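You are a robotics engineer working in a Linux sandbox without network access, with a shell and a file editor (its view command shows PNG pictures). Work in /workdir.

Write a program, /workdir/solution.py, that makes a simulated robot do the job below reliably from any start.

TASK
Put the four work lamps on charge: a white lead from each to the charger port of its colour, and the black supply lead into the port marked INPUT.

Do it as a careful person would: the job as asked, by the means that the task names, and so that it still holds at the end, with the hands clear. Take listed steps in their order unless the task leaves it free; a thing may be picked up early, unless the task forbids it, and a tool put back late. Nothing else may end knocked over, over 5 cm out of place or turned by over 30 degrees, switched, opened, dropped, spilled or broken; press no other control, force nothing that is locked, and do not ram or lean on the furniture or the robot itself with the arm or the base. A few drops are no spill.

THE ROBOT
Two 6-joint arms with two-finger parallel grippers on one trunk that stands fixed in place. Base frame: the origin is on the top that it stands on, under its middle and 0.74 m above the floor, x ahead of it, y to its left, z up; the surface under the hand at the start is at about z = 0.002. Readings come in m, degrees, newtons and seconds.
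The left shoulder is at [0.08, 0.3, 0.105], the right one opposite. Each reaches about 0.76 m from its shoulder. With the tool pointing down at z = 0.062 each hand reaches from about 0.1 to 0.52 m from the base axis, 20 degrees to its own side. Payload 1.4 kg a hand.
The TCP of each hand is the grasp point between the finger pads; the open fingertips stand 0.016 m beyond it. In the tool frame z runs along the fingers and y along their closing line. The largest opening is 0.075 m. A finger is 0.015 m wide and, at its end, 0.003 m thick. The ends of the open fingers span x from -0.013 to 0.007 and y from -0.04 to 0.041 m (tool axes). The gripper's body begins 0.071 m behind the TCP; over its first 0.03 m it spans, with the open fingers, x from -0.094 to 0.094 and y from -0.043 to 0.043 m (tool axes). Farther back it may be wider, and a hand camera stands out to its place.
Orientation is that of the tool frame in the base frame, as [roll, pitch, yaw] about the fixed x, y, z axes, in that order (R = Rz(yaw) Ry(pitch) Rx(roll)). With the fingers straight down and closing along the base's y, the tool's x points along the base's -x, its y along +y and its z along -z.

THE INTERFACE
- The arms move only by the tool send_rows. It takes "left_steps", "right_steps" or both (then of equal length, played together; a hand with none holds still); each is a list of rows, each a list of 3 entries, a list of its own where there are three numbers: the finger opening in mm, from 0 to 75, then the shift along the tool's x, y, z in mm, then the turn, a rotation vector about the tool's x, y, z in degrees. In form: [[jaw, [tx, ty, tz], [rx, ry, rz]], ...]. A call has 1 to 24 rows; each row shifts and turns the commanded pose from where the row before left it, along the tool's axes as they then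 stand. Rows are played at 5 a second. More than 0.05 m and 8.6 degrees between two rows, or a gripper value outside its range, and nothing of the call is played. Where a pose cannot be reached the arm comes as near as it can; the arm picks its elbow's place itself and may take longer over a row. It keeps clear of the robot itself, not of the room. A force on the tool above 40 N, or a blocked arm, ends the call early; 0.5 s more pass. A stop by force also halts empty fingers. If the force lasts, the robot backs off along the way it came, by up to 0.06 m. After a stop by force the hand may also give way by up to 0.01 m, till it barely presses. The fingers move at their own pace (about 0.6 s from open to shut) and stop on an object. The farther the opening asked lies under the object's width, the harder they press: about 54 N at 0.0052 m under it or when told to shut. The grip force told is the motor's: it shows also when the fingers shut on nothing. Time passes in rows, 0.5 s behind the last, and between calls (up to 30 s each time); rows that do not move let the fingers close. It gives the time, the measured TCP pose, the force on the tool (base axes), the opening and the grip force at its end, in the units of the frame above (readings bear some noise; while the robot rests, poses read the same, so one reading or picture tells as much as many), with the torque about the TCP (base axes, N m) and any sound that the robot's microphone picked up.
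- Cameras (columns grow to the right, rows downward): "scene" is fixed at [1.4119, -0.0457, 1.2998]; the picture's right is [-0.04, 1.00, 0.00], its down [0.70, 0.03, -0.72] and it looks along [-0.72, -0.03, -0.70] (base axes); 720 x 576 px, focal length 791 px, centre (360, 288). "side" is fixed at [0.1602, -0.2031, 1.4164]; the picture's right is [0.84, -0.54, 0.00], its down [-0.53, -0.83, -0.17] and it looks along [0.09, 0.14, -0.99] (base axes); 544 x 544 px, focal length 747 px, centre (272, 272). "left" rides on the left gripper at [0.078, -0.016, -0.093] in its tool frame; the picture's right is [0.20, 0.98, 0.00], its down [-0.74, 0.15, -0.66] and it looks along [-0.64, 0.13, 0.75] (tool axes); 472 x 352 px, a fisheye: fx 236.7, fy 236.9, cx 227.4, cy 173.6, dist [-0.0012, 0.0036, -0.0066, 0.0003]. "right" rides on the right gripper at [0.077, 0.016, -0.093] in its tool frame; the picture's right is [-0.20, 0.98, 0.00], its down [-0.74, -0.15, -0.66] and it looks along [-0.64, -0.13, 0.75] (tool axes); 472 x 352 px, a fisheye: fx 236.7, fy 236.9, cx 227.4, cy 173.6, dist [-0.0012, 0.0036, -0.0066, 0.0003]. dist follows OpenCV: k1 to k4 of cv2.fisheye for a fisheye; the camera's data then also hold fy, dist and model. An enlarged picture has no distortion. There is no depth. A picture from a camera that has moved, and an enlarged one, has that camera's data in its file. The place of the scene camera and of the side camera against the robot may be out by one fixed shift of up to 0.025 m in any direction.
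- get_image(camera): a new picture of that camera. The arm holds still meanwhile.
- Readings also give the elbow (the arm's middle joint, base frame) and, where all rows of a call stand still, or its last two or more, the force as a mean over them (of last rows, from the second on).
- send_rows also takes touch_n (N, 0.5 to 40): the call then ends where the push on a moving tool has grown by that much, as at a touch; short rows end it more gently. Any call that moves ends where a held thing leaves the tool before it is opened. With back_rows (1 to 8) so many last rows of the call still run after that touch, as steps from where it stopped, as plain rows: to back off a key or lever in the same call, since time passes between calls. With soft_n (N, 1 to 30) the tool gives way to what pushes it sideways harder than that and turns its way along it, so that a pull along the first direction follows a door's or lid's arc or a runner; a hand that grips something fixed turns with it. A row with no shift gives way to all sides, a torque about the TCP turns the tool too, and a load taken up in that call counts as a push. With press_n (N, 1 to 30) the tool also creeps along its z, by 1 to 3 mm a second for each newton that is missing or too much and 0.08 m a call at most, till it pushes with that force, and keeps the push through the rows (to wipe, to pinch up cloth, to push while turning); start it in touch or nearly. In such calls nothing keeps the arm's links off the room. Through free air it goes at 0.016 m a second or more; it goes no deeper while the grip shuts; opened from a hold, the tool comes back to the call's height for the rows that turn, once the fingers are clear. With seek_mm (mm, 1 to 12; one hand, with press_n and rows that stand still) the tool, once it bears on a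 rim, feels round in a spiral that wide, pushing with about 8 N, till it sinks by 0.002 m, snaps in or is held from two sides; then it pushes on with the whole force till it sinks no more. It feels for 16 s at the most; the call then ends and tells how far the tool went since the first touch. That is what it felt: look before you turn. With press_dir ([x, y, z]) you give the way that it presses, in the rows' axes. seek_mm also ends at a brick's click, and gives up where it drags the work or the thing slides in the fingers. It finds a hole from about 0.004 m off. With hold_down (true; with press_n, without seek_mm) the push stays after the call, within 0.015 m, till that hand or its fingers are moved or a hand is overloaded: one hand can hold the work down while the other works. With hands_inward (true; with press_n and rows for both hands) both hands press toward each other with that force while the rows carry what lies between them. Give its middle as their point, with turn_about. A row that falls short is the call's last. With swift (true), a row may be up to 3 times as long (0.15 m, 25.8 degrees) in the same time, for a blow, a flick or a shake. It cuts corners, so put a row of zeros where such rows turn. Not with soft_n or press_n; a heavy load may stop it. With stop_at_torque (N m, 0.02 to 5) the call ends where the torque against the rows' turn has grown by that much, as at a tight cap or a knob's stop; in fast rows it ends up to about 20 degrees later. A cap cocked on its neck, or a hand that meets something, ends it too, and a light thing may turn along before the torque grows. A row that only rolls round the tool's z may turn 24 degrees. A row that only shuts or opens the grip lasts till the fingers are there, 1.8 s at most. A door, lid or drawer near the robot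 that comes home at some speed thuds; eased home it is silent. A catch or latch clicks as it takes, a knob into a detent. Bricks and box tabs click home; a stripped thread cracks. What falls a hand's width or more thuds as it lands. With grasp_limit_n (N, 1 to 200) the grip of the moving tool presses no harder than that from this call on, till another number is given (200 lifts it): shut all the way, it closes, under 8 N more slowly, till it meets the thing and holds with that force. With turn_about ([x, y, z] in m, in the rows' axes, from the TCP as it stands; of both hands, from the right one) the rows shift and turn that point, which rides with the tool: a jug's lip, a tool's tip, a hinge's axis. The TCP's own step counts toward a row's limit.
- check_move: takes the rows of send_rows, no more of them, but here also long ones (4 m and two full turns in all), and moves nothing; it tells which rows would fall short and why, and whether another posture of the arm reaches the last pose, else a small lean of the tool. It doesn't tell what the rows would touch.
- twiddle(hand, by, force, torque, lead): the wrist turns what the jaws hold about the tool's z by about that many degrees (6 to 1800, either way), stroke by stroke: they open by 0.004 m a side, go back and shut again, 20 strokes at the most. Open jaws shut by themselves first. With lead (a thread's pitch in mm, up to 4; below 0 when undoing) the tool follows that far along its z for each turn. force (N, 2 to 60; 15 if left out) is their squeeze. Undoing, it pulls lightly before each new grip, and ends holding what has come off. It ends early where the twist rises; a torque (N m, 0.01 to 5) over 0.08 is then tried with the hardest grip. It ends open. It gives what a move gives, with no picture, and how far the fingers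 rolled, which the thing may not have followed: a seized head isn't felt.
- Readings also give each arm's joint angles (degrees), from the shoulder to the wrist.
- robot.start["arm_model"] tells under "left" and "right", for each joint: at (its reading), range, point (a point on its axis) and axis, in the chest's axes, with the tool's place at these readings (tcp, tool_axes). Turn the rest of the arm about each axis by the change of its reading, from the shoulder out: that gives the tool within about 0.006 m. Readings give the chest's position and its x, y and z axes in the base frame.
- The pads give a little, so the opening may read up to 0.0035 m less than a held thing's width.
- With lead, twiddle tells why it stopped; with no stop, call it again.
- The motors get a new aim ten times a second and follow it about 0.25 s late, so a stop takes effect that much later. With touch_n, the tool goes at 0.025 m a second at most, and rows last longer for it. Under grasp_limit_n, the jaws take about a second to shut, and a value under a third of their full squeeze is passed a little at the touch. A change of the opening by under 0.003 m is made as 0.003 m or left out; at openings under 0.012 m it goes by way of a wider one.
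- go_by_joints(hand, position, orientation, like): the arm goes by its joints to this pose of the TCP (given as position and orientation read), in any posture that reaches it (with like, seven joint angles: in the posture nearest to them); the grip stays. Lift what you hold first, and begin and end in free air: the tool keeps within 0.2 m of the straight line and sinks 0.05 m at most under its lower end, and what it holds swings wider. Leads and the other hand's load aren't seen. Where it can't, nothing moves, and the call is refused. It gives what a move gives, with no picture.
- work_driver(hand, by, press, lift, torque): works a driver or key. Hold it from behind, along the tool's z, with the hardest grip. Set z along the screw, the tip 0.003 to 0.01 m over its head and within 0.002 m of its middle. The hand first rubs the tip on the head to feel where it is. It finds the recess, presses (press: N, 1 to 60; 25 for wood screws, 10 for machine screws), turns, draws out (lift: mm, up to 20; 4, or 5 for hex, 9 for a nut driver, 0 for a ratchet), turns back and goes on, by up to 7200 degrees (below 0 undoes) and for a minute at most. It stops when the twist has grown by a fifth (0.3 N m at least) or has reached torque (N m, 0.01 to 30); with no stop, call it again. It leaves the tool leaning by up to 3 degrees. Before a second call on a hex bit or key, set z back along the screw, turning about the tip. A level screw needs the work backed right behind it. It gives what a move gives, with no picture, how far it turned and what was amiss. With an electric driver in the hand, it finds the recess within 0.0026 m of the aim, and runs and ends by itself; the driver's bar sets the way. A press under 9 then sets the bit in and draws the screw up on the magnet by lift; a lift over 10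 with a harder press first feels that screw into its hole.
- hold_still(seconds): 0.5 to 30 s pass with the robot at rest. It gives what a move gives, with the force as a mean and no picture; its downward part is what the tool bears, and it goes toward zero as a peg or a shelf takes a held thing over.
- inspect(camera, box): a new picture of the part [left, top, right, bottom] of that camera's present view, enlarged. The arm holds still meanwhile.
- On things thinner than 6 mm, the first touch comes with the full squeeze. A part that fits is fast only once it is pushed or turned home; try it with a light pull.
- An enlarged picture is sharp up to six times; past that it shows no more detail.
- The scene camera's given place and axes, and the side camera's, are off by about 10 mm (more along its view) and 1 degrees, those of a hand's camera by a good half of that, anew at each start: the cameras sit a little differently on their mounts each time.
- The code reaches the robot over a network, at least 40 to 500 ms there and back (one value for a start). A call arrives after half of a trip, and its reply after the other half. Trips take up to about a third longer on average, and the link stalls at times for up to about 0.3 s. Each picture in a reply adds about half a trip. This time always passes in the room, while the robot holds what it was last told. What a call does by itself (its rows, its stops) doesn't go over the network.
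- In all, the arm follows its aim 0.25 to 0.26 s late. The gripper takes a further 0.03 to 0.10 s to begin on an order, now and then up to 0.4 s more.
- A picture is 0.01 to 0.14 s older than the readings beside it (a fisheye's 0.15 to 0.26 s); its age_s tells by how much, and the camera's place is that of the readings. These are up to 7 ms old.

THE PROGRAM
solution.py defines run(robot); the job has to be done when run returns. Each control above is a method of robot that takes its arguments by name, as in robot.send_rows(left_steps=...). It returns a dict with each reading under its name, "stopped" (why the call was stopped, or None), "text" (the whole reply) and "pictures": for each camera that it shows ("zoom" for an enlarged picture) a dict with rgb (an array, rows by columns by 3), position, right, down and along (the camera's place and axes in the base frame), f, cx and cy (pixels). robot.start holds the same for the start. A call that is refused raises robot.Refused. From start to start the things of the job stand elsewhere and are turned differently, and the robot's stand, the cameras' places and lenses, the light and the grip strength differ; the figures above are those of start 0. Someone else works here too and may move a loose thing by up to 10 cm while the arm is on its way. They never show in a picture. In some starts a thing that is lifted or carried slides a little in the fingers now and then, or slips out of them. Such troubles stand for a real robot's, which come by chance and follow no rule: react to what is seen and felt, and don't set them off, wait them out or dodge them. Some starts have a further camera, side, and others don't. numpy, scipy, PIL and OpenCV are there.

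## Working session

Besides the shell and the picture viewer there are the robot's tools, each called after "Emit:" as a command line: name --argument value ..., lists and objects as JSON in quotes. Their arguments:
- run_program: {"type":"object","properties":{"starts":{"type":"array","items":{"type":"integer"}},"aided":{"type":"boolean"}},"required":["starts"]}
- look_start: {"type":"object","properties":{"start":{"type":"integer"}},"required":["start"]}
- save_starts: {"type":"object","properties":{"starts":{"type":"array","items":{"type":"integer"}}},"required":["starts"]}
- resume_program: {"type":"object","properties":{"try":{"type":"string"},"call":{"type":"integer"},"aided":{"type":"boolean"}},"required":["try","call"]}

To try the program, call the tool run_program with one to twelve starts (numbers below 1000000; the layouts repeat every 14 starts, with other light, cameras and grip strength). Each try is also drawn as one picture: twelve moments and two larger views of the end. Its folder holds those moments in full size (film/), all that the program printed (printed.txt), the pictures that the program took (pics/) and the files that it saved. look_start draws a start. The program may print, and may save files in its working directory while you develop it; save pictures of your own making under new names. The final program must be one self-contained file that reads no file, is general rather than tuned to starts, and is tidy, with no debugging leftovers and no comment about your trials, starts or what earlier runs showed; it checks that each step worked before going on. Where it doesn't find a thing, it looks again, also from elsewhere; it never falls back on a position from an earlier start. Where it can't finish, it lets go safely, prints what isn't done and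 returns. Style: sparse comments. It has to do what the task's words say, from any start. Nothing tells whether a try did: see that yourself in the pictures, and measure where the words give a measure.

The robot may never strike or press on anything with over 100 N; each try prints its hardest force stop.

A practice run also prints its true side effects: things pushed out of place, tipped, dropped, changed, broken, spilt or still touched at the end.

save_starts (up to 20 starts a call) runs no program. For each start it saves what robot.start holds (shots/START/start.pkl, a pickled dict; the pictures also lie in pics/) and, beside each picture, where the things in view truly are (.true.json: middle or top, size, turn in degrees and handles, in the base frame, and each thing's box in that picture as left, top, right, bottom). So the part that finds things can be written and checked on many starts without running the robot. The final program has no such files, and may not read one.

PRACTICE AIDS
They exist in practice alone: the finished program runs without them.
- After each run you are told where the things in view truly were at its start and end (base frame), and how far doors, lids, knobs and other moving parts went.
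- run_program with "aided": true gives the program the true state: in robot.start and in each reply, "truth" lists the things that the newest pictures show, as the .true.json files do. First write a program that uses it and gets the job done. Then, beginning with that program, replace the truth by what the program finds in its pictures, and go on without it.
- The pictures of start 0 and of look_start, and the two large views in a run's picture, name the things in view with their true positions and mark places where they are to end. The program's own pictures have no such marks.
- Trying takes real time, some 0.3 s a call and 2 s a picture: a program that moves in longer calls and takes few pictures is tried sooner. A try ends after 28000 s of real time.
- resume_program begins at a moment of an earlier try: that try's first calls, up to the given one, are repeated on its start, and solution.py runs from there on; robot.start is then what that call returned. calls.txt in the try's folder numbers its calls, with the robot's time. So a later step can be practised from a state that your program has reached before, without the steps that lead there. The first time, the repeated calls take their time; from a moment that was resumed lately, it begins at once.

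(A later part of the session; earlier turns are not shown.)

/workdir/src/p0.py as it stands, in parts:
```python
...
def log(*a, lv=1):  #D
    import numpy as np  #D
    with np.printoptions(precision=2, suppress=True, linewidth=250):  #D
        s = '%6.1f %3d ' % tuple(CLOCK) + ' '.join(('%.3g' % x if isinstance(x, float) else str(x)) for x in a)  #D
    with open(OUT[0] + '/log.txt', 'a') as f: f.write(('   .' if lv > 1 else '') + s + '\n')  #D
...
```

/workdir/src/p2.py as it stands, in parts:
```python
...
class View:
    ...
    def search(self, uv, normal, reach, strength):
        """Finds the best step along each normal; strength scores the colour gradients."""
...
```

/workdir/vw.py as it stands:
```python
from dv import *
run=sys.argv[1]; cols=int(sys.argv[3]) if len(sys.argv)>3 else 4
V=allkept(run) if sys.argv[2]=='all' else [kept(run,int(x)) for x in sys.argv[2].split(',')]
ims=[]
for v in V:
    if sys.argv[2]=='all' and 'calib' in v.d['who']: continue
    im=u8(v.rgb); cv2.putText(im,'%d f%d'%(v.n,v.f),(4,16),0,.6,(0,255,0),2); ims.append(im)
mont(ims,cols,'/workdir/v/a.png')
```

```bash
cd /workdir && cat src/p4.py src/p6.py
```

```text
# ---------------------------------------------------------------- plugs
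# A plug's frame lies in the middle of its shoulder, x out of the tip, z up.

def ring(x, r, n=24):
    a = np.arange(n) * 2 * np.pi / n
    return np.c_[np.full(n, x), r * np.cos(a), r * np.sin(a)]


def slab(x, w, h):
    return np.array([(x, a * w, b * h) for a in (-1, 1) for b in (-1, 1)], float)


def rounded_box(x0, x1, w, h, r):
    turns = [unit(d) for d in itertools.product((0, 0.5, 1), repeat=3) if max(d) == 1]
    return np.array([(x, a * (w - r), b * (h - r)) + r * d * (s, a, b) for x, s in ((x0 + r, -1), (x1 - r, 1))
                     for a in (-1, 1) for b in (-1, 1) for d in turns])


def arc(x, r, a0, a1, n):
    a = np.radians(np.linspace(a0, a1, n))
    return np.c_[np.full(n, x * MM), r * MM * np.sin(a), r * MM * np.cos(a), np.zeros(n), np.cos(a), -np.sin(a)]


class Shape:
    def __init__(self, width, height, reach, body, tip, creases):
        self.width, self.height, self.reach = width * MM, height * MM, reach * MM
        self.body, self.tip, self.creases = np.vstack(body) * MM, np.vstack(tip) * MM, np.vstack(creases)


FLAT = Shape(16, 9.4, 9, [rounded_box(-28, 0, 8, 4.7, 2.1)], [slab(0, 6, 2.25), slab(6.95, 6, 2.25), slab(9, 5.4, 0.9)],
             [line((0, -5.5, 2.25), (0, 5.5, 2.25), 12), *(line((9, -5, z), (9, 5, z), 12) for z in (-0.9, 0.9)),
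              *(line((0.5, y, 2.25), (6.7, y, 2.25), 8) for y in (-6, 6)),
              *(line((7, 6 * side, 2.25), (9, 5.4 * side, 0.9), 3) for side in (-1, 1))])
ROUND = Shape(10.3, 10.3, 9.05, [ring(-27.7, 4.3), ring(-25.85, 5.16), ring(-0.64, 5.16), ring(0, 4.56)],
              [ring(0, 2.73), ring(7.42, 2.73), ring(9.05, 1.62)],
              [arc(0, 2.73, -65, 65, 9), arc(9.05, 1.62, -70, 70, 7), arc(0, 4.56, -70, 70, 11),
               arc(-0.64, 5.16, -70, 70, 11)])
SHAPES = {"flat": FLAT, "round": ROUND, "black": ROUND}
LIKELY = 0.6


def outline(view, M, points, spacing):
    """Edge samples round a convex part's silhouette, normals outward, and the silhouette itself."""
    uv = view.project(apply(M, points)).astype(np.float32)
    hull = cv2.convexHull(uv, returnPoints=False)[:, 0]
    a, b = points[hull], points[np.roll(hull, -1)]
    run = np.r_[0, np.cumsum(dist(uv[hull], uv[np.roll(hull, -1)]))]
    s = np.arange(spacing / 2, run[-1], spacing)
    k = np.searchsorted(run, s) - 1
    t = ((s - run[k]) / (run[k + 1] - run[k]))[:, None]
    return np.hstack([a[k] + t * (b[k] - a[k]), unit(b[k] - a[k])]), uv[hull]


def plug_parts(view, M, kind, back=-1.0):
    """The plug's visible edges ahead of x = back."""
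    shape = SHAPES[kind]
    px = view.f / M[2, 3] * MM
    body, body_hull = outline(view, M, shape.body, max(2.0, 0.8 * px))
    tip, tip_hull = outline(view, M, shape.tip, max(2.0, 0.8 * px))
    body = body[(body[:, 0] > back) & ((body[:, 0] > -26 * MM) | (np.abs(body[:, 1]) > 3.5 * MM))]
    body = body[~within(tip_hull, view.project(apply(M, body[:, :3])), 0.3 * px)]
    tip = tip[tip[:, 0] > 0.6 * MM]
    if inv(M)[0, 3] > 0.02 and px > 4:
        tip = shape.creases if kind == "flat" else np.vstack([tip, shape.creases])
    else:
        tip = tip[~within(body_hull, view.project(apply(M, tip[:, :3])))]
    return [(view, body, differs), (view, tip, differs)]


def lying(view, guess, loose=1.0):
    """A prior for a plug on the table."""
    return lambda M: offset(guess, view.pose @ M) / [0.02, 0.02 * loose, 0.3, 0.005, 0.005, 0.002 * loose]


def spread(*limits_and_counts):
    axes = [np.linspace(-limit, limit, n) for limit, n in limits_and_counts]
    return [g.ravel() for g in np.meshgrid(*axes)]


def all_edges(parts):
    return np.vstack([edges for _, edges, _ in parts])


def fit_plug(view, guess, kind, loose=1.0):
    """The pose of a lying plug near the guess and the share of its outline that was found."""
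    M = inv(view.pose) @ guess
    px = view.f / np.linalg.norm(M[:3, 3]) * MM
    n = 2 * int(np.clip(1.6 * px, 3, 7)) + 1
    along, front, rear = spread((7 * MM, 2 * n + 1), (3 * MM, n), (3 * MM, n))
    moves = np.c_[0 * along, 0 * along, (front - rear) / 0.028, along, front, 0 * along]
    M = vote(view, M, all_edges(plug_parts(view, M, kind)), moves)[0]
    reaches = np.clip(np.round(np.array([0.9, 0.7, 0.5]) * px), 2, 8)
    M, error = fit_edges(M, lambda M: plug_parts(view, M, kind), reaches, lying(view, guess, loose), 0.3)
    return view.pose @ M, (error < max(0.5, 0.25 * px)).sum() / max(len(error), 30)


def likeness(view, plug, kind):
    """From 0 to about 1: body, strain relief and cord stand out alike, and all round them is table."""
    shape, M, sign = SHAPES[kind], inv(view.pose) @ plug, -1 if kind == "black" else 1
    x, y = np.meshgrid(np.arange(-62.0, 35), np.arange(-22.0, 23))
    P = apply(M, np.stack([x, y, 0 * x], -1) * MM)
    uv, seen, px = view.project(P), view.sees(P), view.f / np.linalg.norm(M[:3, 3]) * MM
    if seen[(x > -44) & (x < 14) & (np.abs(y) < 11)].mean() < 0.95:
        return 0.0
    colour = np.log(view.sample(uv) + 12)
    tone = sign * colour.mean(-1)
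    hull, tip = (outline(view, M, points, 9.0)[1] for points in (shape.body, shape.tip))
    out = ~within(hull, uv, 1.2 * px) & ~within(tip, uv, 1.5 * px) & seen
    body = within(hull, uv, -1.2 * px) & ~within(tip, uv, px) & seen
    flanks = [out & (x > -28) & (x < 0) & (side * y > 0) for side in (-1, 1)]
    close, far = within(hull, uv, 4.5 * px), np.abs(y) > 11
    if body.sum() < 100 or min((flank & part).sum() for flank in flanks for part in (close, far)) < 20:
        return 0.0
    ground = np.percentile(tone[(flanks[0] | flanks[1]) & close], 35)
    contrast = np.median(tone[body]) - ground
    left, right = (np.median(colour[flank & far], 0) for flank in flanks)
    crevice = contrast > 1.3 or np.abs(left - right).max() > 0.45 or max(np.ptp(left), np.ptp(right)) > 0.3
    if contrast < 0.2 or (crevice and kind == "black"):
        return 0.0
    on = np.clip((tone - ground) / contrast * 2.5 - 0.4, 0, 1)
    thin = np.clip((tone - ndimage.grey_opening(tone, (9, 9))) / contrast * 2.5 - 0.4, 0, 1) * seen

    def share(patch):
        return on[patch].mean() if patch.sum() > 8 else 0.3

    def cord(beyond):
        fan = (beyond > 3) & (beyond < 22) & (np.abs(y) < 4 + 0.7 * beyond)
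        return (thin * fan).max(0)[fan.any(0)].mean()

    relief = share(out & (x < -29) & (x > -36) & (np.abs(y) <= 1))
    neck = min(share(out & (x < -31) & (x > -42) & (side * y >= 4) & (side * y <= 8)) for side in (-1, 1))
    nose = share(out & (x > 1) & (x < 14) & (np.abs(y) <= shape.width / MM / 2 + 1))
    stray = sum(share(flank & close) for flank in flanks) + neck + nose + 1.5 * cord(x - 10)
    return max(0.0, 0.55 * share(body) + 0.1 * relief + 0.35 * cord(-35 - x) - 0.25 * stray)


def middle_of(plug):
    return apply(plug, (-14 * MM, 0, 0))


class Plug:
    """A loose plug; mate is the one at the other end of its lead."""

    def __init__(self, kind, pose, merit=0.0):
        self.kind, self.pose, self.merit, self.mate = kind, pose, merit, None

    @property
    def place(self):
        return middle_of(self.pose)[:2]


def plug_guesses(view, x, y, kinds):
    top = Map(view, x, y, 8 * MM, 1.25 * MM)
    for kind in kinds:
        half, sign = SHAPES[kind].width / MM / 2, -1 if kind == "black" else 1

        def score(box):
            quarters = [box(0, dx, dy * (half - 2.3), 10, 3) for dx in (-7, 7) for dy in (-1, 1)]
            inner = np.min([value for value, _ in quarters], 0)
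            sides = np.sort([box(0, dx, dy * (half + 6), 10, 3)[0] for dx in (-7, 7) for dy in (-1, 1)], 0)[2]
            ends = [np.minimum(box(0, dx, -5.5, 5, 3)[0], box(0, dx, 5.5, 5, 3)[0]) for dx in (-23, 23)]
            ends.append(np.minimum(box(0, -32, 0, 9, 7)[0], box(0, 32, 0, 9, 7)[0]))
            clear = (np.min([share for _, share in quarters], 0) > 0.9) & (box(1, 0, 0, 24, 6)[0] < 0.36)
            return np.where(clear, inner - np.max([sides, *ends], 0) - 0.06, 0).astype(np.float32)

        peaks = top.sweep([sign * top.tone, top.vivid], np.radians(np.arange(0, 180, 10)), score, 0.01)
        for (_, middle), turn in itertools.product(peaks[:16], (0, np.pi)):
            yield kind, level(middle, TABLE_Z + SHAPES[kind].height / 2) @ frame(yawed(turn)) @ shift(14 * MM)


def examine(view, guess, kind):
    """The plug of this kind that fits best near the guess; a merit over LIKELY means that it is one."""
    pose, share = fit_plug(view, guess, kind)
    return Plug(kind, pose, (share + likeness(view, pose, kind)) / 2)


def find_plugs(view, x, y, kinds=tuple(SHAPES)):
    """Plugs lying in this part of the table, best first."""
    found, kept = [], []
    for kind, guess in plug_guesses(view, x, y, kinds):
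        if likeness(view, guess, kind) > 0.1:
            along = max((-11, -6, 0, 6, 11), key=lambda d: likeness(view, guess @ shift(d * MM), kind))
            found += [examine(view, guess @ shift(d * MM), kind) for d in {0, along}]
    # The top of a flat plug can pass for a round one, but not the other way round.
    for plug in sorted(found, key=lambda p: -p.merit - 0.12 * (p.kind == "flat")):
        if plug.merit > LIKELY and all(dist(plug.place, other.place) > 0.014 for other in kept):
            kept.append(plug)
    return kept


def fit_seated(view, port, kind):
    """How deep in mm a plug sits in a port, by the part of it that shows, and the share of its edges found."""
    shape = SHAPES[kind]
    view.hide(block(port, (0, 40), (-60, 60), (-26, 26.5)))
    home = inv(view.pose) @ port

    def parts(M):
        return plug_parts(view, M, kind)[:1]

    def prior(M):
        return offset(home, M) / [0.02, 0.02, 0.02, 0.01, 0.0006, 0.0003]

    along, aside = spread((6 * MM, 31), (2 * MM, 9))
    M = home @ shift(-3 * MM)
    M = vote(view, M, all_edges(parts(M)), np.c_[0 * along, 0 * along, 0 * along, along, aside, 0 * along])[0]
    M, error = fit_edges(M, parts, (5, 4, 3), prior, 0.3)
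    return (offset(home, M)[3] + shape.reach) / MM, (error < 1.2).sum() / max(len(error), 30)


HELD = frame(np.diag([1.0, -1.0, -1.0]))
GRIP_BACK = 17 * MM


def usual_hold(kind):
    """Where a plug sits in the tool frame when it was pinched with the fingertips on the table."""
    return shift(GRIP_BACK, 0, TIP_Z - SHAPES[kind].height / 2) @ HELD


def fit_held(view, mount, kind, guess, play):
    """The pose of a held plug in the tool frame, and the share of its edges that was found."""
    eye = inv(mount)

    def parts(M):
        return plug_parts(view, M, kind, max(-12 * MM, 11 * MM - (mount @ M)[0, 3]))

    def prior(M):
        return offset(guess, mount @ M) / [0.01, 0.04, 0.012, 0.006, 0.0003, play]

    along, down, pitch = spread((9 * MM, 91), (4 * MM, 5), (0.16, 5))
    M = eye @ guess
    M = vote(view, M, all_edges(parts(M)), np.c_[0 * along, pitch, 0 * along, along, 0 * along, down])[0]
    M, error = fit_edges(M, parts, (8, 5, 3, 3), prior, 0.3)
    return mount @ M, (error < 1.2).mean()


# ---------------------------------------------------------------- cords, rails and free table

STEPS = np.array(sorted(((a, b) for a in range(-2, 3) for b in range(-2, 3) if math.gcd(a, b) == 1),
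                        key=lambda step: np.arctan2(step[1], step[0])))


def cord_gaps(view, plugs):
    """For each round and flat plug: how many mm of white cord are missing on the best smooth way between them."""
    tails = np.array([apply(plug.pose, (-38 * MM, 0, 0))[:2] for plug in plugs])
    loops = np.array([apply(plug.pose, (-0.14, 0, 0))[:2] for plug in plugs])
    low, high = np.minimum(loops - 0.09, tails - 0.03).min(0), np.maximum(loops + 0.09, tails + 0.03).max(0)
    top = Map(view, (low[0], high[0]), (low[1], high[1]), TABLE_Z + 2 * MM, MM)
    tone, seen = np.log(top.rgb.min(2) + 12), ndimage.binary_erosion(top.seen, iterations=4)[::2, ::2]
    nodes = np.arange(len(STEPS) * seen.size).reshape(len(STEPS), *seen.shape)
    i, j = np.indices(seen.shape)
    starts, ends, costs = [], [], []
    for k, step in enumerate(STEPS):
        along = unit(step)
        across = along[::-1] * [-1, 1]

        def stripe(side):
            spots = [(2 * np.stack([j, i], -1) + (side * across + d * along)[::-1]) for d in (-3, -1, 1, 3)]
            return np.mean([view.sample(spot, tone) for spot in spots], 0)

        middle = np.maximum(stripe(-0.5), stripe(0.5))
        white = sum(np.clip((middle - stripe(side)) / 0.3, 0, 1) for side in (-5, 5)) / 2
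        missing = np.where(seen, 1.02 - white ** 2, 0.4) * 2 * np.linalg.norm(step)
        ok = (i >= 2) & (j >= 2) & (i < seen.shape[0] - 2) & (j < seen.shape[1] - 2)
        for turn in (-1, 0, 1):
            starts.append(nodes[(k + turn) % len(STEPS)][ok])
            ends.append(nodes[k, i[ok] + step[0], j[ok] + step[1]])
            costs.append(missing[ok] + 0.7 * abs(turn))
    graph = sparse.csr_matrix((np.concatenate(costs), (np.concatenate(starts), np.concatenate(ends))),
                              shape=(nodes.size, nodes.size))

    def gate(plug, tail, sign):
        a, b = np.round((tail - low) / (2 * MM)).astype(int)
        return nodes[unit(STEPS) @ (sign * plug.pose[:2, 0]) > 0.85, a - 1:a + 2, b - 1:b + 2].ravel()

    gaps = {}
    for start, tail in zip(plugs, tails):
        if start.kind == "round":
            reached = csgraph.dijkstra(graph, indices=gate(start, tail, -1), min_only=True, limit=150)
            gaps.update({(start, end): reached[gate(end, far, 1)].min()
                         for end, far in zip(plugs, tails) if end.kind == "flat"})
    return gaps


RAIL_Z = 35 * MM


def find_rail(view, x, y):
    """A wooden rail that runs along y: the x of its front and the y of its two ends as far as it shows, or None."""
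    top = Map(view, x, y, RAIL_Z, MM)
    red, green, blue = np.moveaxis(np.log(cv2.blur(top.rgb, (3, 3)) + 5), -1, 0)
    wood = top.seen & (red - blue > 0.28) & (red - blue < 1.1) & (red - green > 0.08) & (green - blue > 0.1)
    wood = cv2.morphologyEx(wood.astype(np.uint8), cv2.MORPH_CLOSE, np.ones((3, 13), np.uint8))
    parts, count = ndimage.label(ndimage.binary_opening(wood, np.ones((8, 40))))
    bars = []
    for part in range(1, count + 1):
        points = top.points[parts == part]
        length = np.ptp(points[:, 1])
        width = len(points) * MM ** 2 / length
        if length > 0.1 and 0.011 < width < 0.03:
            bars.append((length, points[:, 0].mean() + width / 2, points[:, 1].min(), points[:, 1].max()))
    return max(bars)[1:] if bars else None


def clutter(view, places):
    """For each place, the share of a plug's room there that is not bare table."""
    low, high = places.min(0) - 0.04, places.max(0) + 0.04
    top = Map(view, (low[0], high[0]), (low[1], high[1]), TABLE_Z + 2 * MM, 1.5 * MM)
    taken = (np.abs(top.tone - ndimage.median_filter(top.tone, 23)) > 0.16) | (top.vivid > 0.35)
    share = cv2.blur(np.where(top.seen, taken, 0.3).astype(np.float32), (25, 39))
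    return share[tuple(((places - low) / top.cell).astype(int).T)]
```

```bash
cd /workdir && cat src/p2.py src/p3.py; cat sm.sh lg.sh t40.py; ls runs | tail -30
```

```text
# ---------------------------------------------------------------- pictures

def told_pose(pic):
    axes = np.array([pic["right"], pic["down"], pic["along"]], float).T
    return frame(Rotation.from_matrix(axes).as_matrix(), pic["position"])


class Lens:
    """Chooses boxes in a fisheye picture; an enlargement shows the square round a box's undistorted corners."""

    def __init__(self, pic):
        rows, cols = np.shape(pic["rgb"])[:2]
        u, half, top, tall = np.meshgrid(np.arange(40, cols - 39, 6), np.arange(30, cols // 2, 5),
                                         np.arange(0, rows // 2, 6), (0.25, 0.6, 1.0))
        boxes = np.stack([u - half, top, u + half, top + 2 * half * tall], -1).reshape(-1, 4).astype(int)
        d = (boxes[:, [[0, 1], [2, 1], [0, 3], [2, 3]]] - (pic["cx"], pic["cy"])) / pic["f"]
        angle = np.linalg.norm(d, axis=-1, keepdims=True) + 1e-9
        valid = (angle.max((1, 2)) < 1.04) & (boxes[:, 0] >= 0) & (boxes[:, 2] <= cols) & (boxes[:, 3] <= rows)
        flat = (d / angle * np.tan(angle))[valid]
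        self.boxes, self.middle = boxes[valid], (flat.max(1) + flat.min(1)) / 2
        self.half = (flat.max(1) - flat.min(1)).max(1) / 2

    def box(self, P):
        flat = P[:, :2] / np.maximum(P[:, 2:], 0.3 * np.linalg.norm(P, axis=1, keepdims=True))
        beyond = np.abs(flat - self.middle[:, None]).max(-1) - 0.97 * self.half[:, None]
        return self.boxes[np.argmin(self.half + 12 * np.clip(beyond, 0, None).mean(1))].tolist()


class View:
    """An enlarged picture; pose is the camera's place in the base frame."""

    def __init__(self, pic, pose):
        self.rgb = np.asarray(pic["rgb"])[..., :3].astype(np.float32)
        self.f = float(pic["f"])
        self.c = np.array([pic["cx"], pic["cy"]], float) - 0.5
        self.pose = pose
        self.size = np.array(self.rgb.shape[1::-1])
        self.smooth = cv2.GaussianBlur(self.rgb, (0, 0), 0.8)
        self.covers = []

    def slopes(self):
        """Colour gradients with soft shading taken out, in percent of the brightness."""
        broad = cv2.GaussianBlur(self.rgb, (0, 0), 3.5)
        fine = (self.smooth - 0.7 * broad).astype(np.float32)
        return [np.gradient(fine, axis=k) * 100 / (broad.mean(2, keepdims=True) + 30) for k in (1, 0)]

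    def project(self, P):
        return self.c + self.f * P[..., :2] / np.maximum(P[..., 2:], 1e-3)

    def inside(self, uv, margin=2):
        return ((uv >= margin) & (uv <= self.size - 1 - margin)).all(-1)

    def sees(self, P):
        """Whether points in the camera's frame are in the picture and clear of the fingers."""
        seen = self.inside(self.project(P)) & (P[..., 2] > 0.01)
        for cover in self.covers:
            seen &= ~within(cover, P[..., :2] / np.maximum(P[..., 2:], 1e-3), 0.003)
        return seen

    def hide(self, corners):
        """Leaves out what lies behind a solid with these corners in the base frame."""
        P = apply(inv(self.pose), corners)
        self.covers.append(cv2.convexHull((P[:, :2] / np.maximum(P[:, 2:], 0.02)).astype(np.float32))[:, 0])

    def sample(self, uv, img=None):
        img = self.smooth if img is None else img
        m = uv.reshape(-1, uv.shape[-2], 2).astype(np.float32)
        out = cv2.remap(img, m, None, cv2.INTER_LINEAR, borderMode=cv2.BORDER_REPLICATE)
        return out.reshape(uv.shape[:-1] + img.shape[2:])

    def trace(self, M, edges):
        """Pixels and picture normals of edge samples whose frame lies at M in the camera's."""
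        uv = self.project(apply(M, edges[:, :3]))
        t = unit(self.project(apply(M, edges[:, :3] + 1e-4 * edges[:, 3:6])) - uv)
        return uv, t[:, ::-1] * [1, -1]

    def search(self, uv, normal, reach, strength):
        """Finds the best step along each normal; strength scores the colour gradients."""
        s = np.arange(-reach - 1.0, reach + 1.1, 0.5)
        along = normal[:, ::-1] * [-1, 1]
        pts = uv[:, None] + s[:, None] * normal[:, None]
        prof = sum(self.sample(pts + k * along[:, None]) for k in (-2, -1, 0, 1, 2)) / 5
        score = strength(prof[:, 2:] - prof[:, :-2]) * 100 / (prof.mean((1, 2))[:, None] + 30)
        s = s[1:-1]
        peak = (score[:, 1:-1] >= score[:, :-2]) & (score[:, 1:-1] > score[:, 2:])
        merit = np.sqrt(np.clip(score[:, 1:-1], 0, None)) * peak / (1 + (s[1:-1] / reach) ** 2)
        k, i = merit.argmax(1) + 1, np.arange(len(uv))
        a, b, c = score[i, k - 1], score[i, k], score[i, k + 1]
        d = s[k] + 0.25 * (a - c) / np.minimum(a - 2 * b + c, -1e-6)
        found = uv + np.clip(d, -reach, reach)[:, None] * normal
        return found, np.where(self.inside(found, 3) & (merit.max(1) > 0), b, 0.0)


def fit_edges(M, parts, reaches, prior, bleed=0.5):
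    """Fits a pose in the camera's frame to edges; gives the pose and each sample's error in pixels.

    parts(M) lists (view, edges, strength). Blur shifts edges, so each part may swell by about bleed pixels."""
    steps = np.eye(6) * 1e-6
    for reach in reaches:
        hits = []
        for view, edges, strength in parts(M):
            edges = edges[view.sees(apply(M, edges[:, :3]))]
            if len(edges):
                uv, normal = view.trace(M, edges)
                hits.append((view, edges[:, :3], normal, *view.search(uv, normal, reach, strength)))
        if not hits:
            return M, np.full(1, np.inf)
        trust = np.clip(np.concatenate([hit[4] for hit in hits]) / 3 - 0.3, 0, 1)
        member = np.repeat(np.eye(len(hits)), [len(hit[1]) for hit in hits], 0)
        scale, swell = max(0.5, reach / 5), np.zeros(len(hits))

        def errors(M):
            pixels = [((view.project(apply(M, P)) - found) * normal).sum(1) for view, P, normal, found, _ in hits]
            return np.concatenate([np.concatenate(pixels) + member @ swell, prior(M), swell / bleed])

        for _ in range(4):
            r = errors(M)
            J = np.array([(errors(nudge(M, step)) - r) * 1e6 for step in steps]).T
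            pad = np.zeros((len(r) - len(trust) - len(hits), len(hits)))
            J = np.hstack([J, np.vstack([member, pad, np.eye(len(hits)) / bleed])])
            w = np.ones(len(r))
            w[:len(trust)] = trust / (scale ** 2 + r[:len(trust)] ** 2)
            x = -np.linalg.solve(J.T @ (J * w[:, None]), J.T @ (r * w))
            M, swell = nudge(M, x[:6]), swell + x[6:]
    return M, np.where(trust > 0.2, np.abs(errors(M)[:len(trust)]), np.inf)


def vote(view, M, edges, moves):
    """Of many small moves of a pose, the one that lays the edges best on sharp steps, and its score."""
    edges = edges[view.sees(apply(M, edges[:, :3]))]
    if not len(edges):
        return M, 0.0
    P, normal = edges[:, :3], view.trace(M, edges)[1]
    uv = view.project(apply(M, P + moves[:, None, 3:] + np.cross(moves[:, None, :3], P)))
    gradient = sum(view.sample(uv, slope) * normal[:, k, None] for k, slope in enumerate(view.slopes))
    score = np.sqrt(np.minimum(differs(gradient), 12)).mean(1)
    return nudge(M, moves[score.argmax()]), float(score.max())


def brighter(gradient):
    return gradient.mean(-1)


def differs(gradient):
    grey = gradient.mean(-1)
    return np.sqrt(grey ** 2 + 2 * ((gradient - grey[..., None]) ** 2).sum(-1))


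class Map:
    """A picture laid onto a level plane; rows run along x, columns along y."""

    def __init__(self, view, x, y, z, cell):
        grid = np.meshgrid(np.arange(x[0], x[1], cell), np.arange(y[0], y[1], cell), indexing="ij")
        self.points, self.cell = np.stack([*grid, np.full_like(grid[0], z)], -1), cell
        P = apply(inv(view.pose), self.points)
        self.rgb, self.seen = view.sample(view.project(P), view.rgb), view.sees(P)
        self.tone = np.log(self.rgb.mean(2) + 12)
        self.vivid = (self.rgb.max(2) - self.rgb.min(2)) / (self.rgb.max(2) + 20)

    def sweep(self, layers, angles, score, apart):
        """Best places and headings by score(box); box gives a layer's mean over a patch (mm) and its share seen."""
        rows, cols = self.seen.shape
        size = int(np.hypot(rows, cols)) + 2
        seen = self.seen.astype(np.float32)
        best, facing = np.full((rows, cols), -np.inf, np.float32), np.zeros((rows, cols))
        for angle in angles:
            A = cv2.getRotationMatrix2D(((cols - 1) / 2, (rows - 1) / 2), -np.degrees(angle), 1)
            A[:, 2] += (size - cols) / 2, (size - rows) / 2
            turned = [cv2.warpAffine(layer * seen, A, (size, size)) for layer in [*layers, seen]]
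            memory = {}

            def mean(k, shape):
                if (k, shape) not in memory:
                    memory[k, shape] = cv2.blur(turned[k], shape, borderType=cv2.BORDER_CONSTANT)
                return memory[k, shape]

            def box(k, x, y, length, width):
                shape = tuple(2 * int(v * MM / self.cell / 2) + 1 for v in (width, length))
                B = A + [[0, 0, y * MM / self.cell], [0, 0, x * MM / self.cell]]
                total, share = (cv2.warpAffine(mean(i, shape), B, (cols, rows), flags=cv2.WARP_INVERSE_MAP | 1)
                                for i in (k, len(layers)))
                return total / np.maximum(share, 1e-3), share

            value = score(box)
            facing[value > best] = angle
            best = np.maximum(best, value)
        peaks = np.argwhere((best == ndimage.maximum_filter(best, 2 * int(apart / self.cell) + 1)) & (best > 0))
        found = [(float(best[i, j]), frame(yawed(facing[i, j]), self.points[i, j])) for i, j in peaks]
        return sorted(found, key=lambda f: -f[0])


def around(p, radius):
    return (p[0] - radius, p[0] + radius), (p[1] - radius, p[1] + radius)


# ---------------------------------------------------------------- fingers

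TIP_Z = 16 * MM
FINGER_EDGES = [((5.85, 3.5, 11.94), (5.75, 7.34, -9.75), 16), ((5.73, 8.39, -13.43), (5.6, 15.54, -30.38), 20),
                ((5.67, 1.06, 15.8), (5.67, 1.74, 15.8), 2), ((-35.83, 1.21, -17.68), (-12.57, -0.25, 6.66), 16)]


def finger_edges(gap):
    """Outline of both fingers in the tool frame; the inner edges show only when well open."""
    out = []
    for side in (-1, 1):
        for a, b, n in FINGER_EDGES[:4 if gap > 0.04 else 3]:
            a, b = (np.array([x, side * (gap / MM / 2 + y), z]) for x, y, z in (a, b))
            out.append(line(a, b, n) * [1, 1, 1, side, side, side])
    return np.vstack(out)


def finger_covers(mount, gap):
    """What the fingers hide, as polygons on the camera's unit plane."""
    pieces = [[(6, 0, 16), (6, 3, 16), (-4, 0, 16), (6, 8, -12), (6, 0, -12), (-30, 0, -12)],
              [(6, 8, -11), (6, 0, -11), (-30, 0, -11), (6, 32, -68), (6, 0, -68), (-80, 0, -68), (-80, 32, -68)]]
    covers = []
    for side, piece in itertools.product((-1, 1), pieces):
        P = apply(inv(mount), (np.array(piece) * MM + EY * gap / 2) * [1, side, 1])
        covers.append(cv2.convexHull((P[:, :2] / P[:, 2:]).astype(np.float32))[:, 0])
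    return covers


def find_mount(shots, nominal):
    """The camera's pose in the tool frame, from pictures of the fingers at known openings."""
    for view, _ in shots:
        view.covers = []
    models = [(view, finger_edges(gap), brighter) for view, gap in shots]
    shades = [cv2.GaussianBlur(np.log(view.rgb.mean(2) + 10), (0, 0), 2.5) for view, _ in shots]
    span = np.arange(-120, 121, 3.0)
    grid = np.stack(np.meshgrid(span, span), -1).reshape(-1, 1, 2)
    start, tries = inv(nominal), []
    for depth in np.arange(-30, 31, 6) * MM:
        M, score = shift(z=depth) @ start, 0
        for (view, edges, _), shade in zip(models, shades):
            uv, n = view.trace(M, edges)
            step = view.sample(uv + 6 * n + grid, shade) - view.sample(uv - 6 * n + grid, shade)
            score = score + np.clip(step, -0.4, 0.4).sum(1)
        move = grid[score.argmax(), 0] / view.f * apply(M, (0, 0, 0.005))[2]
        tries.append((score.max(), shift(*move) @ M))

    def prior(M):
        return offset(nominal, inv(M)) / [0.012, 0.012, 0.012, 0.008, 0.008, 0.012]

    fits = [fit_edges(M, lambda M: models, (16, 12, 8, 5, 3, 3), prior)
            for _, M in sorted(tries, key=lambda t: -t[0])[:3]]
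    M, error = max(fits, key=lambda fit: (fit[1] < 0.7).sum())
    return inv(M), (error < 0.7).sum() / max(np.isfinite(error).sum(), 0.5 * len(error))


#!/bin/bash
for r in runs/$1_start*; do echo "== $r $(tail -1 $r/log.txt)"; grep "TROUBLE\|STOPPED\|REFUSED" $r/log.txt | cut -c1-210; cat $r/printed.txt | tail -5; done
#!/bin/bash
# short log
grep -v "^   \." runs/$1/log.txt | grep -v " push \| hover \| gap \| heard snap\| short \| visit \| pushed \| lined up\| mount \| rail " | cut -c1-${2:-170}
import glob,re,sys
for f in sorted(sum((glob.glob(f'runs/{r}_start*/log.txt') for r in sys.argv[1:]),[])):
    cur=None; out=[]
    for l in open(f):
        if l.startswith('   .'): continue
        if 'SERVE' in l: cur=l.split('SERVE ')[1].strip(); seq=[]
        m=re.search(r'push (\d+) \[(.*?)\] \[(.*?)\] \[(.*?)\]',l)
        if m: seq.append((int(m[1]),any(float(x) for x in m[2].split()),float(m[3].split()[0]),float(m[4].split()[0])))
        if 'seated' in l and cur and seq:
            k=next((i for i,s in enumerate(seq) if s[2]>8.5),None)
            out.append('%s:%s'%(cur[0]+cur.split()[-1][0].upper(), 'X%d'%max(s[0] for s in seq) if k is None else '%d%s'%(seq[k][0],'w%d'%sum(s[1] for s in seq[:k+1]) if any(s[1] for s in seq[:k+1]) else '')))
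            cur=None
    print(f[5:-8],' '.join(out))
015_start2
015_start3
016_start1
016_start3
016_start6
017_start2
018_start6
019_start14
019_start18
020_start15
020_start16
020_start17
020_start19
020_start20
020_start21
020_start22
020_start23
020_start24
020_start25
020_start26
020_start27
021_start2
021_start3
022_start30
022_start32
022_start33
022_start35
022_start37
022_start38
023_start4
```

```bash
cd /workdir && python t40.py 017 018 021 022; cat e7.py; grep -n "push\|SERVE\|seated\|hold " runs/022_start38/log.txt | grep -v "^[0-9]*:   \." | sed -n 1,200p | awk '/red port/{f=1} f' | head -60
```

```text
017_start2 
018_start6 
021_start2 II:11 yL:11 yP:17 rL:14 rP:24w1 gL:17w1 bL:17w1 bP:17
021_start3 II:14 yL:16w1 yP:11 rL:17w1 rP:14 gL:17w1 gP:14 bL:17w1 bP:14
022_start30 II:17w1 yL:11 yP:14 rL:14 rP:17 gL:14 gP:17 bL:17w1 bP:17
022_start32 II:17w1 yL:16w2 yP:17 rL:17w2
022_start33 II:17w1 yP:20 rL:20w1 rP:14 gL:17w1 gP:17 bL:17w1 bP:20
022_start35 II:17w1 yL:18w2 rL:14 bL:17w1 yP:14 rP:11 gL:14 gP:23 bP:14
022_start37 II:17w1 yP:20 rL:20w2 rP:14 gL:17w2 gP:17 bL:17w1 bP:14
022_start38 II:17w1 bL:14 yL:14w1 yP:17 rL:17w1 gL:17w1 gP:14 bP:17
def run(robot):
    arm = Arm(robot, "right")
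    def ok(arm, M):
        at = arm.command
        row = [[20.0, (at[:3, :3].T @ (M[:3, 3] - at[:3, 3]) / MM).tolist(), np.degrees(logr(at[:3, :3].T @ M[:3, :3])).tolist()]]
        t = robot.check_move(**{arm.side + "_steps": row})["text"]
        return "fall short" not in t, t
    def most(tool, point):
        lo, hi, why = 4.0, 44.0, ''
        if not arm.reaches(tool, 0.001): return 'x'
        for _ in range(5):
            F = (lo + hi) / 2
            good, t = ok(arm, arm.forward(arm.leaning(tool, -F * EX, point))[0])
            if good: lo = F
            else: hi, why = F, ('b' if 'body' in t else 'j' if 'joint' in t else '?')
        return '%d%s' % (lo, why)
    arm.travel(down_at(0.28, -0.25, 0.08))
    for y in (-0.279, -0.179):
        for back, below in ((17, 4.7), (24, 4.7), (35, 4.7), (17, 18), (35, 18)):
            out = []
            for pitch in (-5, 0, 5, 10, 15):
                p = np.array([0.224 + back * MM, y, 0.028])
                tool = frame(rotv(EY * np.radians(pitch)) @ DOWN, p) @ shift(z=below * MM - TIP_Z)
                out.append(most(tool, p))
            print(y, 'back', back, 'below', below, out)
        for yaw in (-90, -60, 60, 90):
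            out = []
            for pitch in (-10, 0, 10):
                p = np.array([0.224 + 0.031, y, 0.028])
                tool = frame(rotv(EY * np.radians(pitch)) @ yawed(np.radians(yaw)) @ DOWN, p) @ shift(z=4 * MM - TIP_Z)
                out.append(most(tool, p))
            print(y, 'yaw', yaw, out)
    arm.travel(arm.park)
    arm = Arm(robot, "left")
    arm.travel(down_at(0.12, 0.11, 0.12, -1.5))
    for x, y in ((0.089, 0.089), (0.075, 0.085), (0.08, 0.11), (0.08, 0.13), (0.07, 0.15)):
      for yaw in (-0.4, 0, 0.4):
        out = []
        for aside, lean in ((0, 0), (15, 0), (-15, 0), (0, 0.2), (0, -0.2), (15, 0.2), (15, -0.2)):
            M = down_at(x, y, 0.055, yaw - np.pi / 2) @ shift(aside * MM) @ frame(rotv(EY * lean))
            at = arm.command
            row = [[75.0, (at[:3, :3].T @ (M[:3, 3] - at[:3, 3]) / MM).tolist(), np.degrees(logr(at[:3, :3].T @ M[:3, :3])).tolist()]]
            t = robot.check_move(left_steps=row)["text"]
            out.append('ok' if 'fall short' not in t else ('b' if 'body' in t else 'j') + t.split('short by ')[1][2:5])
        print(x, y, yaw, out)
579: 583.6 412 SERVE red port
597: 600.7 424 hold flat [ 0.08 -0.17  0.23 -2.92  0.14 -0.24] 0.985 15
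607: 609.0 431 hold flat [ 0.82 -5.93 -0.38 -2.96  0.12 -0.5 ] 0.735 15
625: 620.1 442 push 5 [0. 0. 0.] [1.95 0.52 0.48] [ 0.2 -1.4 -1. ]
628: 621.8 444 push 8 [0. 0. 0.] [2.74 0.28 0.5 ] [ 4.2  0.5 -2.4]
631: 623.6 447 push 11 [0. 0. 0.] [2.73 0.27 0.49] [ 9.1 -1.8 -2. ]
634: 625.5 450 push 14 [0. 0. 0.] [2.73 0.27 0.49] [10.8 -2.2 -4.2]
638: 627.9 453 push 17 [0. 0. 0.] [2.78 0.26 0.49] [ 0.2  0.9 -1.6]
642: 631.1 456 push 20 [0. 0. 0.] [2.79 0.26 0.49] [-1.3  0.7 -1.7]
646: 634.2 459 push 23 [0. 0. 0.] [6.43 0.13 0.25] [ 0.3  1.  -1.9]
650: 637.3 462 push 23 [0. 0. 0.] [6.55 0.15 0.19] [ 1.3  0.7 -1.4]
655: 639.8 466 push 24 [0.   0.   0.04] [6.56 0.15 0.21] [19.5  1.6  0.5]
728: 666.6 541 SERVE green lamp
733: 674.1 548 SERVE green lamp
768: 718.1 575 hold round [-0.09  0.06  0.02  0.25  0.07 -0.12] 0.902 8.6
778: 726.5 582 hold round [-0.24  0.02  0.06  0.26  0.09 -0.07] 0.841 8.6
796: 736.7 593 push 5 [0. 0. 0.] [1.53 0.19 0.11] [ 1.8  1.3 -1.6]
799: 738.3 595 push 8 [0. 0. 0.] [3.64 0.22 0.04] [ 8.9 -1.3 -1.6]
802: 740.0 597 push 8 [0. 0. 0.] [3.67 0.21 0.06] [10.  -1.  -0.8]
805: 741.8 600 push 11 [0. 0. 0.] [4.13 0.19 0.1 ] [11.1  0.4 -1.7]
808: 743.7 603 push 14 [0. 0. 0.] [4.72 0.2  0.08] [12.3  1.6 -3. ]
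812: 746.0 606 push 17 [-0.33  0.    0.  ] [9.58 0.3  0.16] [13.3  6.1 -1.1]
815: 748.2 609 push 17 [0. 0. 0.] [9.52 0.24 0.2 ] [18.  -5.7  0.9]
826: 759.7 619 seated green lamp 9.5 1
827: 759.7 619 SERVE green port
859: 804.2 644 hold flat [ 0.06  2.25  0.51 -0.63  0.22  0.08] 1 15
868: 811.1 650 hold flat [ 0.07  2.21  0.36 -0.6   0.16  0.14] 0.986 15
892: 825.6 665 push 5 [0. 0. 0.] [2.28 0.63 0.62] [ 0.4 -3.2 -2.7]
895: 827.3 667 push 8 [0. 0. 0.] [3.65 0.36 0.61] [ 5.  -1.9 -3.6]
898: 829.2 670 push 11 [0. 0. 0.] [4.44 0.37 0.61] [ 9.8  0.9 -3.4]
902: 831.1 673 push 14 [0. 0. 0.] [8.51 0.32 0.65] [10.5  0.2 -4.2]
905: 833.0 676 push 14 [0. 0. 0.] [9.29 0.29 0.65] [16.9  2.3 -1.9]
912: 842.0 684 seated green port 9.18 1
913: 842.0 684 SERVE blue port
929: 860.8 695 hold flat [-0.07 -0.45 -0.09 -0.71 -0.01 -0.08] 1 15
938: 868.3 701 hold flat [-0.12 -0.76  0.   -0.64  0.02  0.03] 0.972 15
956: 879.1 712 push 5 [0. 0. 0.] [ 1.04 -0.65  0.  ] [-1.   6.8 -3.9]
959: 880.7 714 push 8 [0. 0. 0.] [ 2.39 -0.19  0.03] [ 3.9  3.1 -5.3]
962: 882.6 717 push 11 [0. 0. 0.] [ 2.84 -0.08 -0.03] [ 7.3  3.5 -3.7]
965: 884.5 720 push 14 [0. 0. 0.] [4.42 0.   0.01] [12.3  0.3 -2.4]
969: 886.3 723 push 17 [0. 0. 0.] [9.22 0.01 0.04] [12.4  2.5 -3.3]
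977: 901.2 732 seated blue port 9.23 1
987: 910.3 738 seated blue lamp 9.55 1
996: 915.5 743 seated green lamp 9.56 1
1002: 922.8 747 seated blue port 9.2 1
1007: 925.2 750 seated yellow port 9.17 1
1012: 927.7 753 seated INPUT 8.21 1
1017: 930.2 756 seated green port 9.23 1
1022: 932.6 759 seated red port 6.52 1
1027: 935.1 762 seated red port 6.41 1
1035: 945.0 770 hold flat [-0.03 -0.01 -0.2   3.94 -0.18 -2.19] 0.157 15.4
1042: 951.8 776 seated red port 6.5 1
1047: 954.0 779 seated red port 6.46 1
1055: 964.0 787 hold flat [ 0.1   0.01  0.32  4.43  0.01 -0.65] 0.145 15
1062: 970.7 793 seated red port 6.61 1
1067: 972.9 796 seated red port 6.38 1
1075: 983.2 804 hold flat [-0.02 -0.15  0.04  3.13 -0.04 -1.23] 0.15 15
1082: 990.0 810 seated red port 6.5 1
1087: 992.3 813 seated red port 6.43 1
1095:1002.3 821 hold flat [-0.05 -0.26 -0.12  3.13 -0.09 -1.85] 0.148 15.4
```

```bash
cd /workdir && cat runs/023_start4/printed.txt | head -30; for r in 021_start2 021_start3 022_start30 022_start32 022_start33 022_start35 022_start37 022_start38; do echo == $r; python - <<EOF
import re
cur=None
for l in open('runs/$r/log.txt'):
    if 'SERVE' in l: cur=l.split('SERVE ')[1].strip(); seq=[]; holds=[]; tips=[]
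    if cur is None or 'port' not in cur: continue
    if ' hold flat' in l: holds.append(l.split('hold flat')[1].strip())
    if ' tip [' in l: tips.append(re.search(r'tip \[(.*?)\]',l)[1].split())
    m=re.search(r'push (\d+) \[(.*?)\] \[(.*?)\] \[(.*?)\]',l)
    if m: seq.append('%s:%.1f'%(m[1],float(m[3].split()[0]))); last=tips[-1]
    if 'seated' in l and seq:
        print(cur, holds[-1], '| rot', last[:3], ' '.join(seq[:12])); cur=None
EOF
done
```

```text
-0.279 back 17 below 4.7 ['9b', '16b', '17b', '17j', '16j']
-0.279 back 24 below 4.7 ['11b', '19b', '19b', '17j', '16j']
-0.279 back 35 below 4.7 ['17b', '20b', '20j', '17j', '15j']
-0.279 back 17 below 18 ['6b', '12b', '19b', '20b', '20j']
-0.279 back 35 below 18 ['12b', '20b', '21b', '21j', '19j']
-0.279 yaw -90 ['9b', '12b', '14b']
-0.279 yaw -60 ['10b', '12b', '14b']
-0.279 yaw 60 ['12b', '15b', '15b']
-0.279 yaw 90 ['10b', '12b', '14b']
-0.179 back 17 below 4.7 ['21b', '21b', '22j', '20j', '17j']
-0.179 back 24 below 4.7 ['21b', '22b', '22j', '20j', '17j']
-0.179 back 35 below 4.7 ['22b', '24b', '21j', '19j', '16j']
-0.179 back 17 below 18 ['22b', '22b', '24b', '24j', '21j']
-0.179 back 35 below 18 ['25b', '25b', '26j', '22j', '20j']
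-0.179 yaw -90 ['11b', '15b', '17j']
-0.179 yaw -60 ['15b', '20b', '17j']
-0.179 yaw 60 ['20b', '27j', '20j']
-0.179 yaw 90 ['19b', '29j', '21j']
0.089 0.089 -0.4 ['ok', 'ok', 'b02 ', 'b017', 'ok', 'b006', 'ok']
0.089 0.089 0 ['ok', 'ok', 'ok', 'b006', 'ok', 'b005', 'ok']
0.089 0.089 0.4 ['ok', 'ok', 'ok', 'ok', 'ok', 'ok', 'ok']
0.075 0.085 -0.4 ['b012', 'ok', 'b032', 'b03 ', 'ok', 'b016', 'ok']
0.075 0.085 0 ['b005', 'ok', 'b008', 'b014', 'ok', 'b014', 'ok']
0.075 0.085 0.4 ['ok', 'ok', 'ok', 'ok', 'ok', 'ok', 'ok']
0.08 0.11 -0.4 ['ok', 'ok', 'ok', 'b005', 'ok', 'ok', 'ok']
0.08 0.11 0 ['ok', 'ok', 'ok', 'b008', 'ok', 'b004', 'b004']
0.08 0.11 0.4 ['ok', 'ok', 'ok', 'ok', 'ok', 'ok', 'ok']
0.08 0.13 -0.4 ['ok', 'ok', 'ok', 'ok', 'ok', 'ok', 'ok']
0.08 0.13 0 ['ok', 'ok', 'ok', 'ok', 'b007', 'ok', 'b02 ']
0.08 0.13 0.4 ['ok', 'ok', 'ok', 'ok', 'ok', 'ok', 'ok']
== 021_start2
yellow port [-0.12 -0.98 -0.04  0.22 -0.06  0.7 ] 0.96 15.1 | rot ['-0.19', '-0.64', '-0.17'] 5:2.3 8:2.8 11:4.0 14:4.9 17:9.2
red port [ 0.1  -0.71 -0.31 -0.79 -0.06  0.44] 0.986 15.1 | rot ['-0.29', '-0.7', '-0.31'] 5:1.5 8:2.5 11:2.6 14:3.9 17:5.3 20:5.4 23:5.4 24:9.4 24:9.4 23:9.4
blue port [ 0.    3.78  0.18 -4.36  0.06 -0.53] 0.91 15.1 | rot ['0.21', '-0.07', '0.43'] 5:1.7 8:2.9 11:3.5 14:3.6 17:6.1 17:9.2
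== 021_start3
yellow port [-1.34 -0.36  0.05 -2.71 -0.08 -2.23] 0.986 14.8 | rot ['0.34', '-0.3', '0.77'] 5:2.5 8:4.2 8:4.3 11:7.9 11:9.2
red port [ 0.42  4.46 -0.09 -0.95 -0.03  0.3 ] 0.958 14.8 | rot ['0.12', '-0.61', '0.34'] 5:0.9 8:4.1 8:2.9 11:4.4 14:6.0 14:9.3
green port [-0.63 -0.93 -0.35  1.99 -0.09 -1.59] 0.937 14.8 | rot ['-0.29', '-1.', '0.14'] 5:2.4 8:3.6 11:4.4 14:6.3 14:9.2
blue port [-0.02 -1.04 -0.06 -0.58 -0.01  0.05] 1 14.8 | rot ['-0.33', '-0.37', '-0.16'] 5:0.4 8:0.4 11:0.4 5:2.0 8:2.8 11:4.2 14:6.0 14:9.1
== 022_start30
yellow port [ 0.07 -0.33  0.06 -1.23  0.05 -0.18] 0.803 15.1 | rot ['0.05', '-0.8', '-0.13'] 5:2.9 8:4.2 11:5.1 14:9.3
red port [ 0.01  3.68  0.07  0.39 -0.04  0.43] 0.932 15.1 | rot ['0.09', '-0.77', '-0.02'] 5:2.1 8:3.0 11:3.8 14:4.0 17:6.6 17:9.4 17:9.4 20:9.4
green port [-2.61 -2.86  0.12 -2.63  0.02 -1.13] 0.971 15.4 | rot ['-0.22', '-0.94', '-0.16'] 5:2.0 8:2.6 11:3.8 14:4.4 17:9.3
blue port [-0.18 -0.3  -0.   -1.02  0.01 -0.03] 1 15.1 | rot ['-0.18', '-0.04', '-0.15'] 5:1.4 8:1.9 11:2.7 14:2.8 17:5.6 17:9.2
== 022_start32
yellow port [-0.48 -0.8  -0.07  0.33  0.01 -0.18] 0.987 15 | rot ['-0.1', '-0.98', '0.02'] 5:2.5 5:2.5 8:2.8 11:4.0 14:5.3 17:9.4
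== 022_start33
yellow port [-1.08  2.46  0.    0.78 -0.05 -0.13] 0.895 15.3 | rot ['-0.05', '-0.48', '-0.1'] 5:0.7 8:1.1 11:2.9 11:2.9 14:4.0 17:4.1 20:6.9 20:9.3 20:9.3 23:9.3
red port [ 0.04  1.13 -0.01 -0.41 -0.05 -0.34] 0.946 15 | rot ['-0.15', '-0.85', '-0.14'] 5:2.5 8:3.5 11:4.6 14:6.3 14:9.2
green port [-1.17 -0.84 -0.02 -1.15 -0.05 -0.16] 0.944 15.3 | rot ['-0.02', '-0.78', '-0.13'] 5:2.6 5:2.6 8:2.9 11:4.4 14:5.3 17:9.4
blue port [-0.04 -0.45  0.01 -0.27  0.03  0.19] 0.986 15 | rot ['-0.18', '0.29', '-0.31'] 5:0.7 8:2.7 8:2.6 11:3.7 14:4.8 17:4.9 20:9.2
== 022_start35
yellow port [-0.21 -1.07 -0.35  0.76 -0.13  0.26] 0.893 15 | rot ['-0.16', '-0.94', '-0.01'] 5:2.4 8:3.6 11:4.7 14:9.3
red port [ 0.1   0.62  0.01 -0.34 -0.03 -0.17] 0.932 15 | rot ['-0.15', '-0.77', '-0.11'] 5:2.4 8:4.0 8:4.1 11:6.2 11:9.3
green port [-0.67 -0.3  -0.13  1.35 -0.01 -0.29] 0.987 15 | rot ['-0.06', '-0.92', '-0.15'] 5:2.0 8:2.9 11:2.9 14:4.8 14:4.8 17:4.9 20:5.0 23:9.3
blue port [-0.09 -0.01 -0.03 -1.62  0.04  0.14] 0.986 15 | rot ['-0.16', '0.1', '-0.5'] 5:0.5 8:0.5 11:0.5 5:2.6 8:3.8 11:4.8 14:8.6 14:9.3
== 022_start37
yellow port [-1.68  3.93  0.09 -0.93  0.01 -0.18] 0.89 15.2 | rot ['-0.07', '-0.62', '0.23'] 5:0.9 8:2.4 11:2.6 14:4.0 17:4.1 20:6.8 20:9.2 20:9.2 23:9.3
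red port [-0.25  1.3  -0.05  0.27 -0.02 -0.64] 0.987 14.9 | rot ['-0.28', '-0.89', '-0.04'] 5:2.6 8:2.8 11:4.2 14:6.7 14:9.2 14:9.2 17:9.2
green port [-1.14 -0.61  0.14 -1.34 -0.07 -0.18] 0.958 15.2 | rot ['-0.15', '-0.93', '-0.08'] 5:2.3 8:3.0 11:4.2 14:5.0 17:9.3
blue port [-0.21 -1.96  0.06 -0.92  0.01  0.08] 0.658 14.9 | rot ['-0.06', '-0.03', '-0.33'] 5:1.8 8:2.7 11:4.2 14:6.1 14:9.2
== 022_start38
yellow port [-0.07 -0.23  0.27 -1.45  0.08  0.03] 0.831 15 | rot ['-0.19', '-0.46', '-0.42'] 5:1.7 8:2.5 11:3.8 14:4.0 17:6.3 17:9.3 17:9.3 20:9.3
green port [ 0.07  2.21  0.36 -0.6   0.16  0.14] 0.986 15 | rot ['0.04', '-1.13', '-0.39'] 5:2.3 8:3.6 11:4.4 14:8.5 14:9.3
blue port [-0.12 -0.76  0.   -0.64  0.02  0.03] 0.972 15 | rot ['-0.33', '-0.08', '-0.38'] 5:1.0 8:2.4 11:2.8 14:4.4 17:9.2
```

```bash
cd /workdir && grep -n "pic 75[0-9]\|pic 76[0-9]\|pic 77[0-9]" runs/022_start38/log.txt | cut -c1-120; python vw.py 022_start38 747,759,762,770 2
```

```text
1006:   . 925.2 750 pic 750 right confirm/check/depth_in
1009:   . 927.7 752 pic 752 right check/depth_in/sight
1011:   . 927.7 753 pic 753 right confirm/check/depth_in
1014:   . 930.2 755 pic 755 right check/depth_in/sight
1016:   . 930.2 756 pic 756 right confirm/check/depth_in
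1019:   . 932.6 758 pic 758 right check/depth_in/sight
1021:   . 932.6 759 pic 759 right confirm/check/depth_in
1024:   . 935.1 761 pic 761 right check/depth_in/sight
1026:   . 935.1 762 pic 762 right confirm/check/depth_in
1028:   . 935.1 763 pic 763 right confirm/check/sight
1030:   . 939.1 765 pic 765 right confirm/check/sight
1032:   . 941.2 767 pic 767 right confirm/check/sight
1034:   . 945.0 770 pic 770 right confirm/check/hold_of
1039:   . 951.8 775 pic 775 right check/depth_in/sight
1041:   . 951.8 776 pic 776 right confirm/check/depth_in
1044:   . 954.0 778 pic 778 right check/depth_in/sight
1046:   . 954.0 779 pic 779 right confirm/check/depth_in
```

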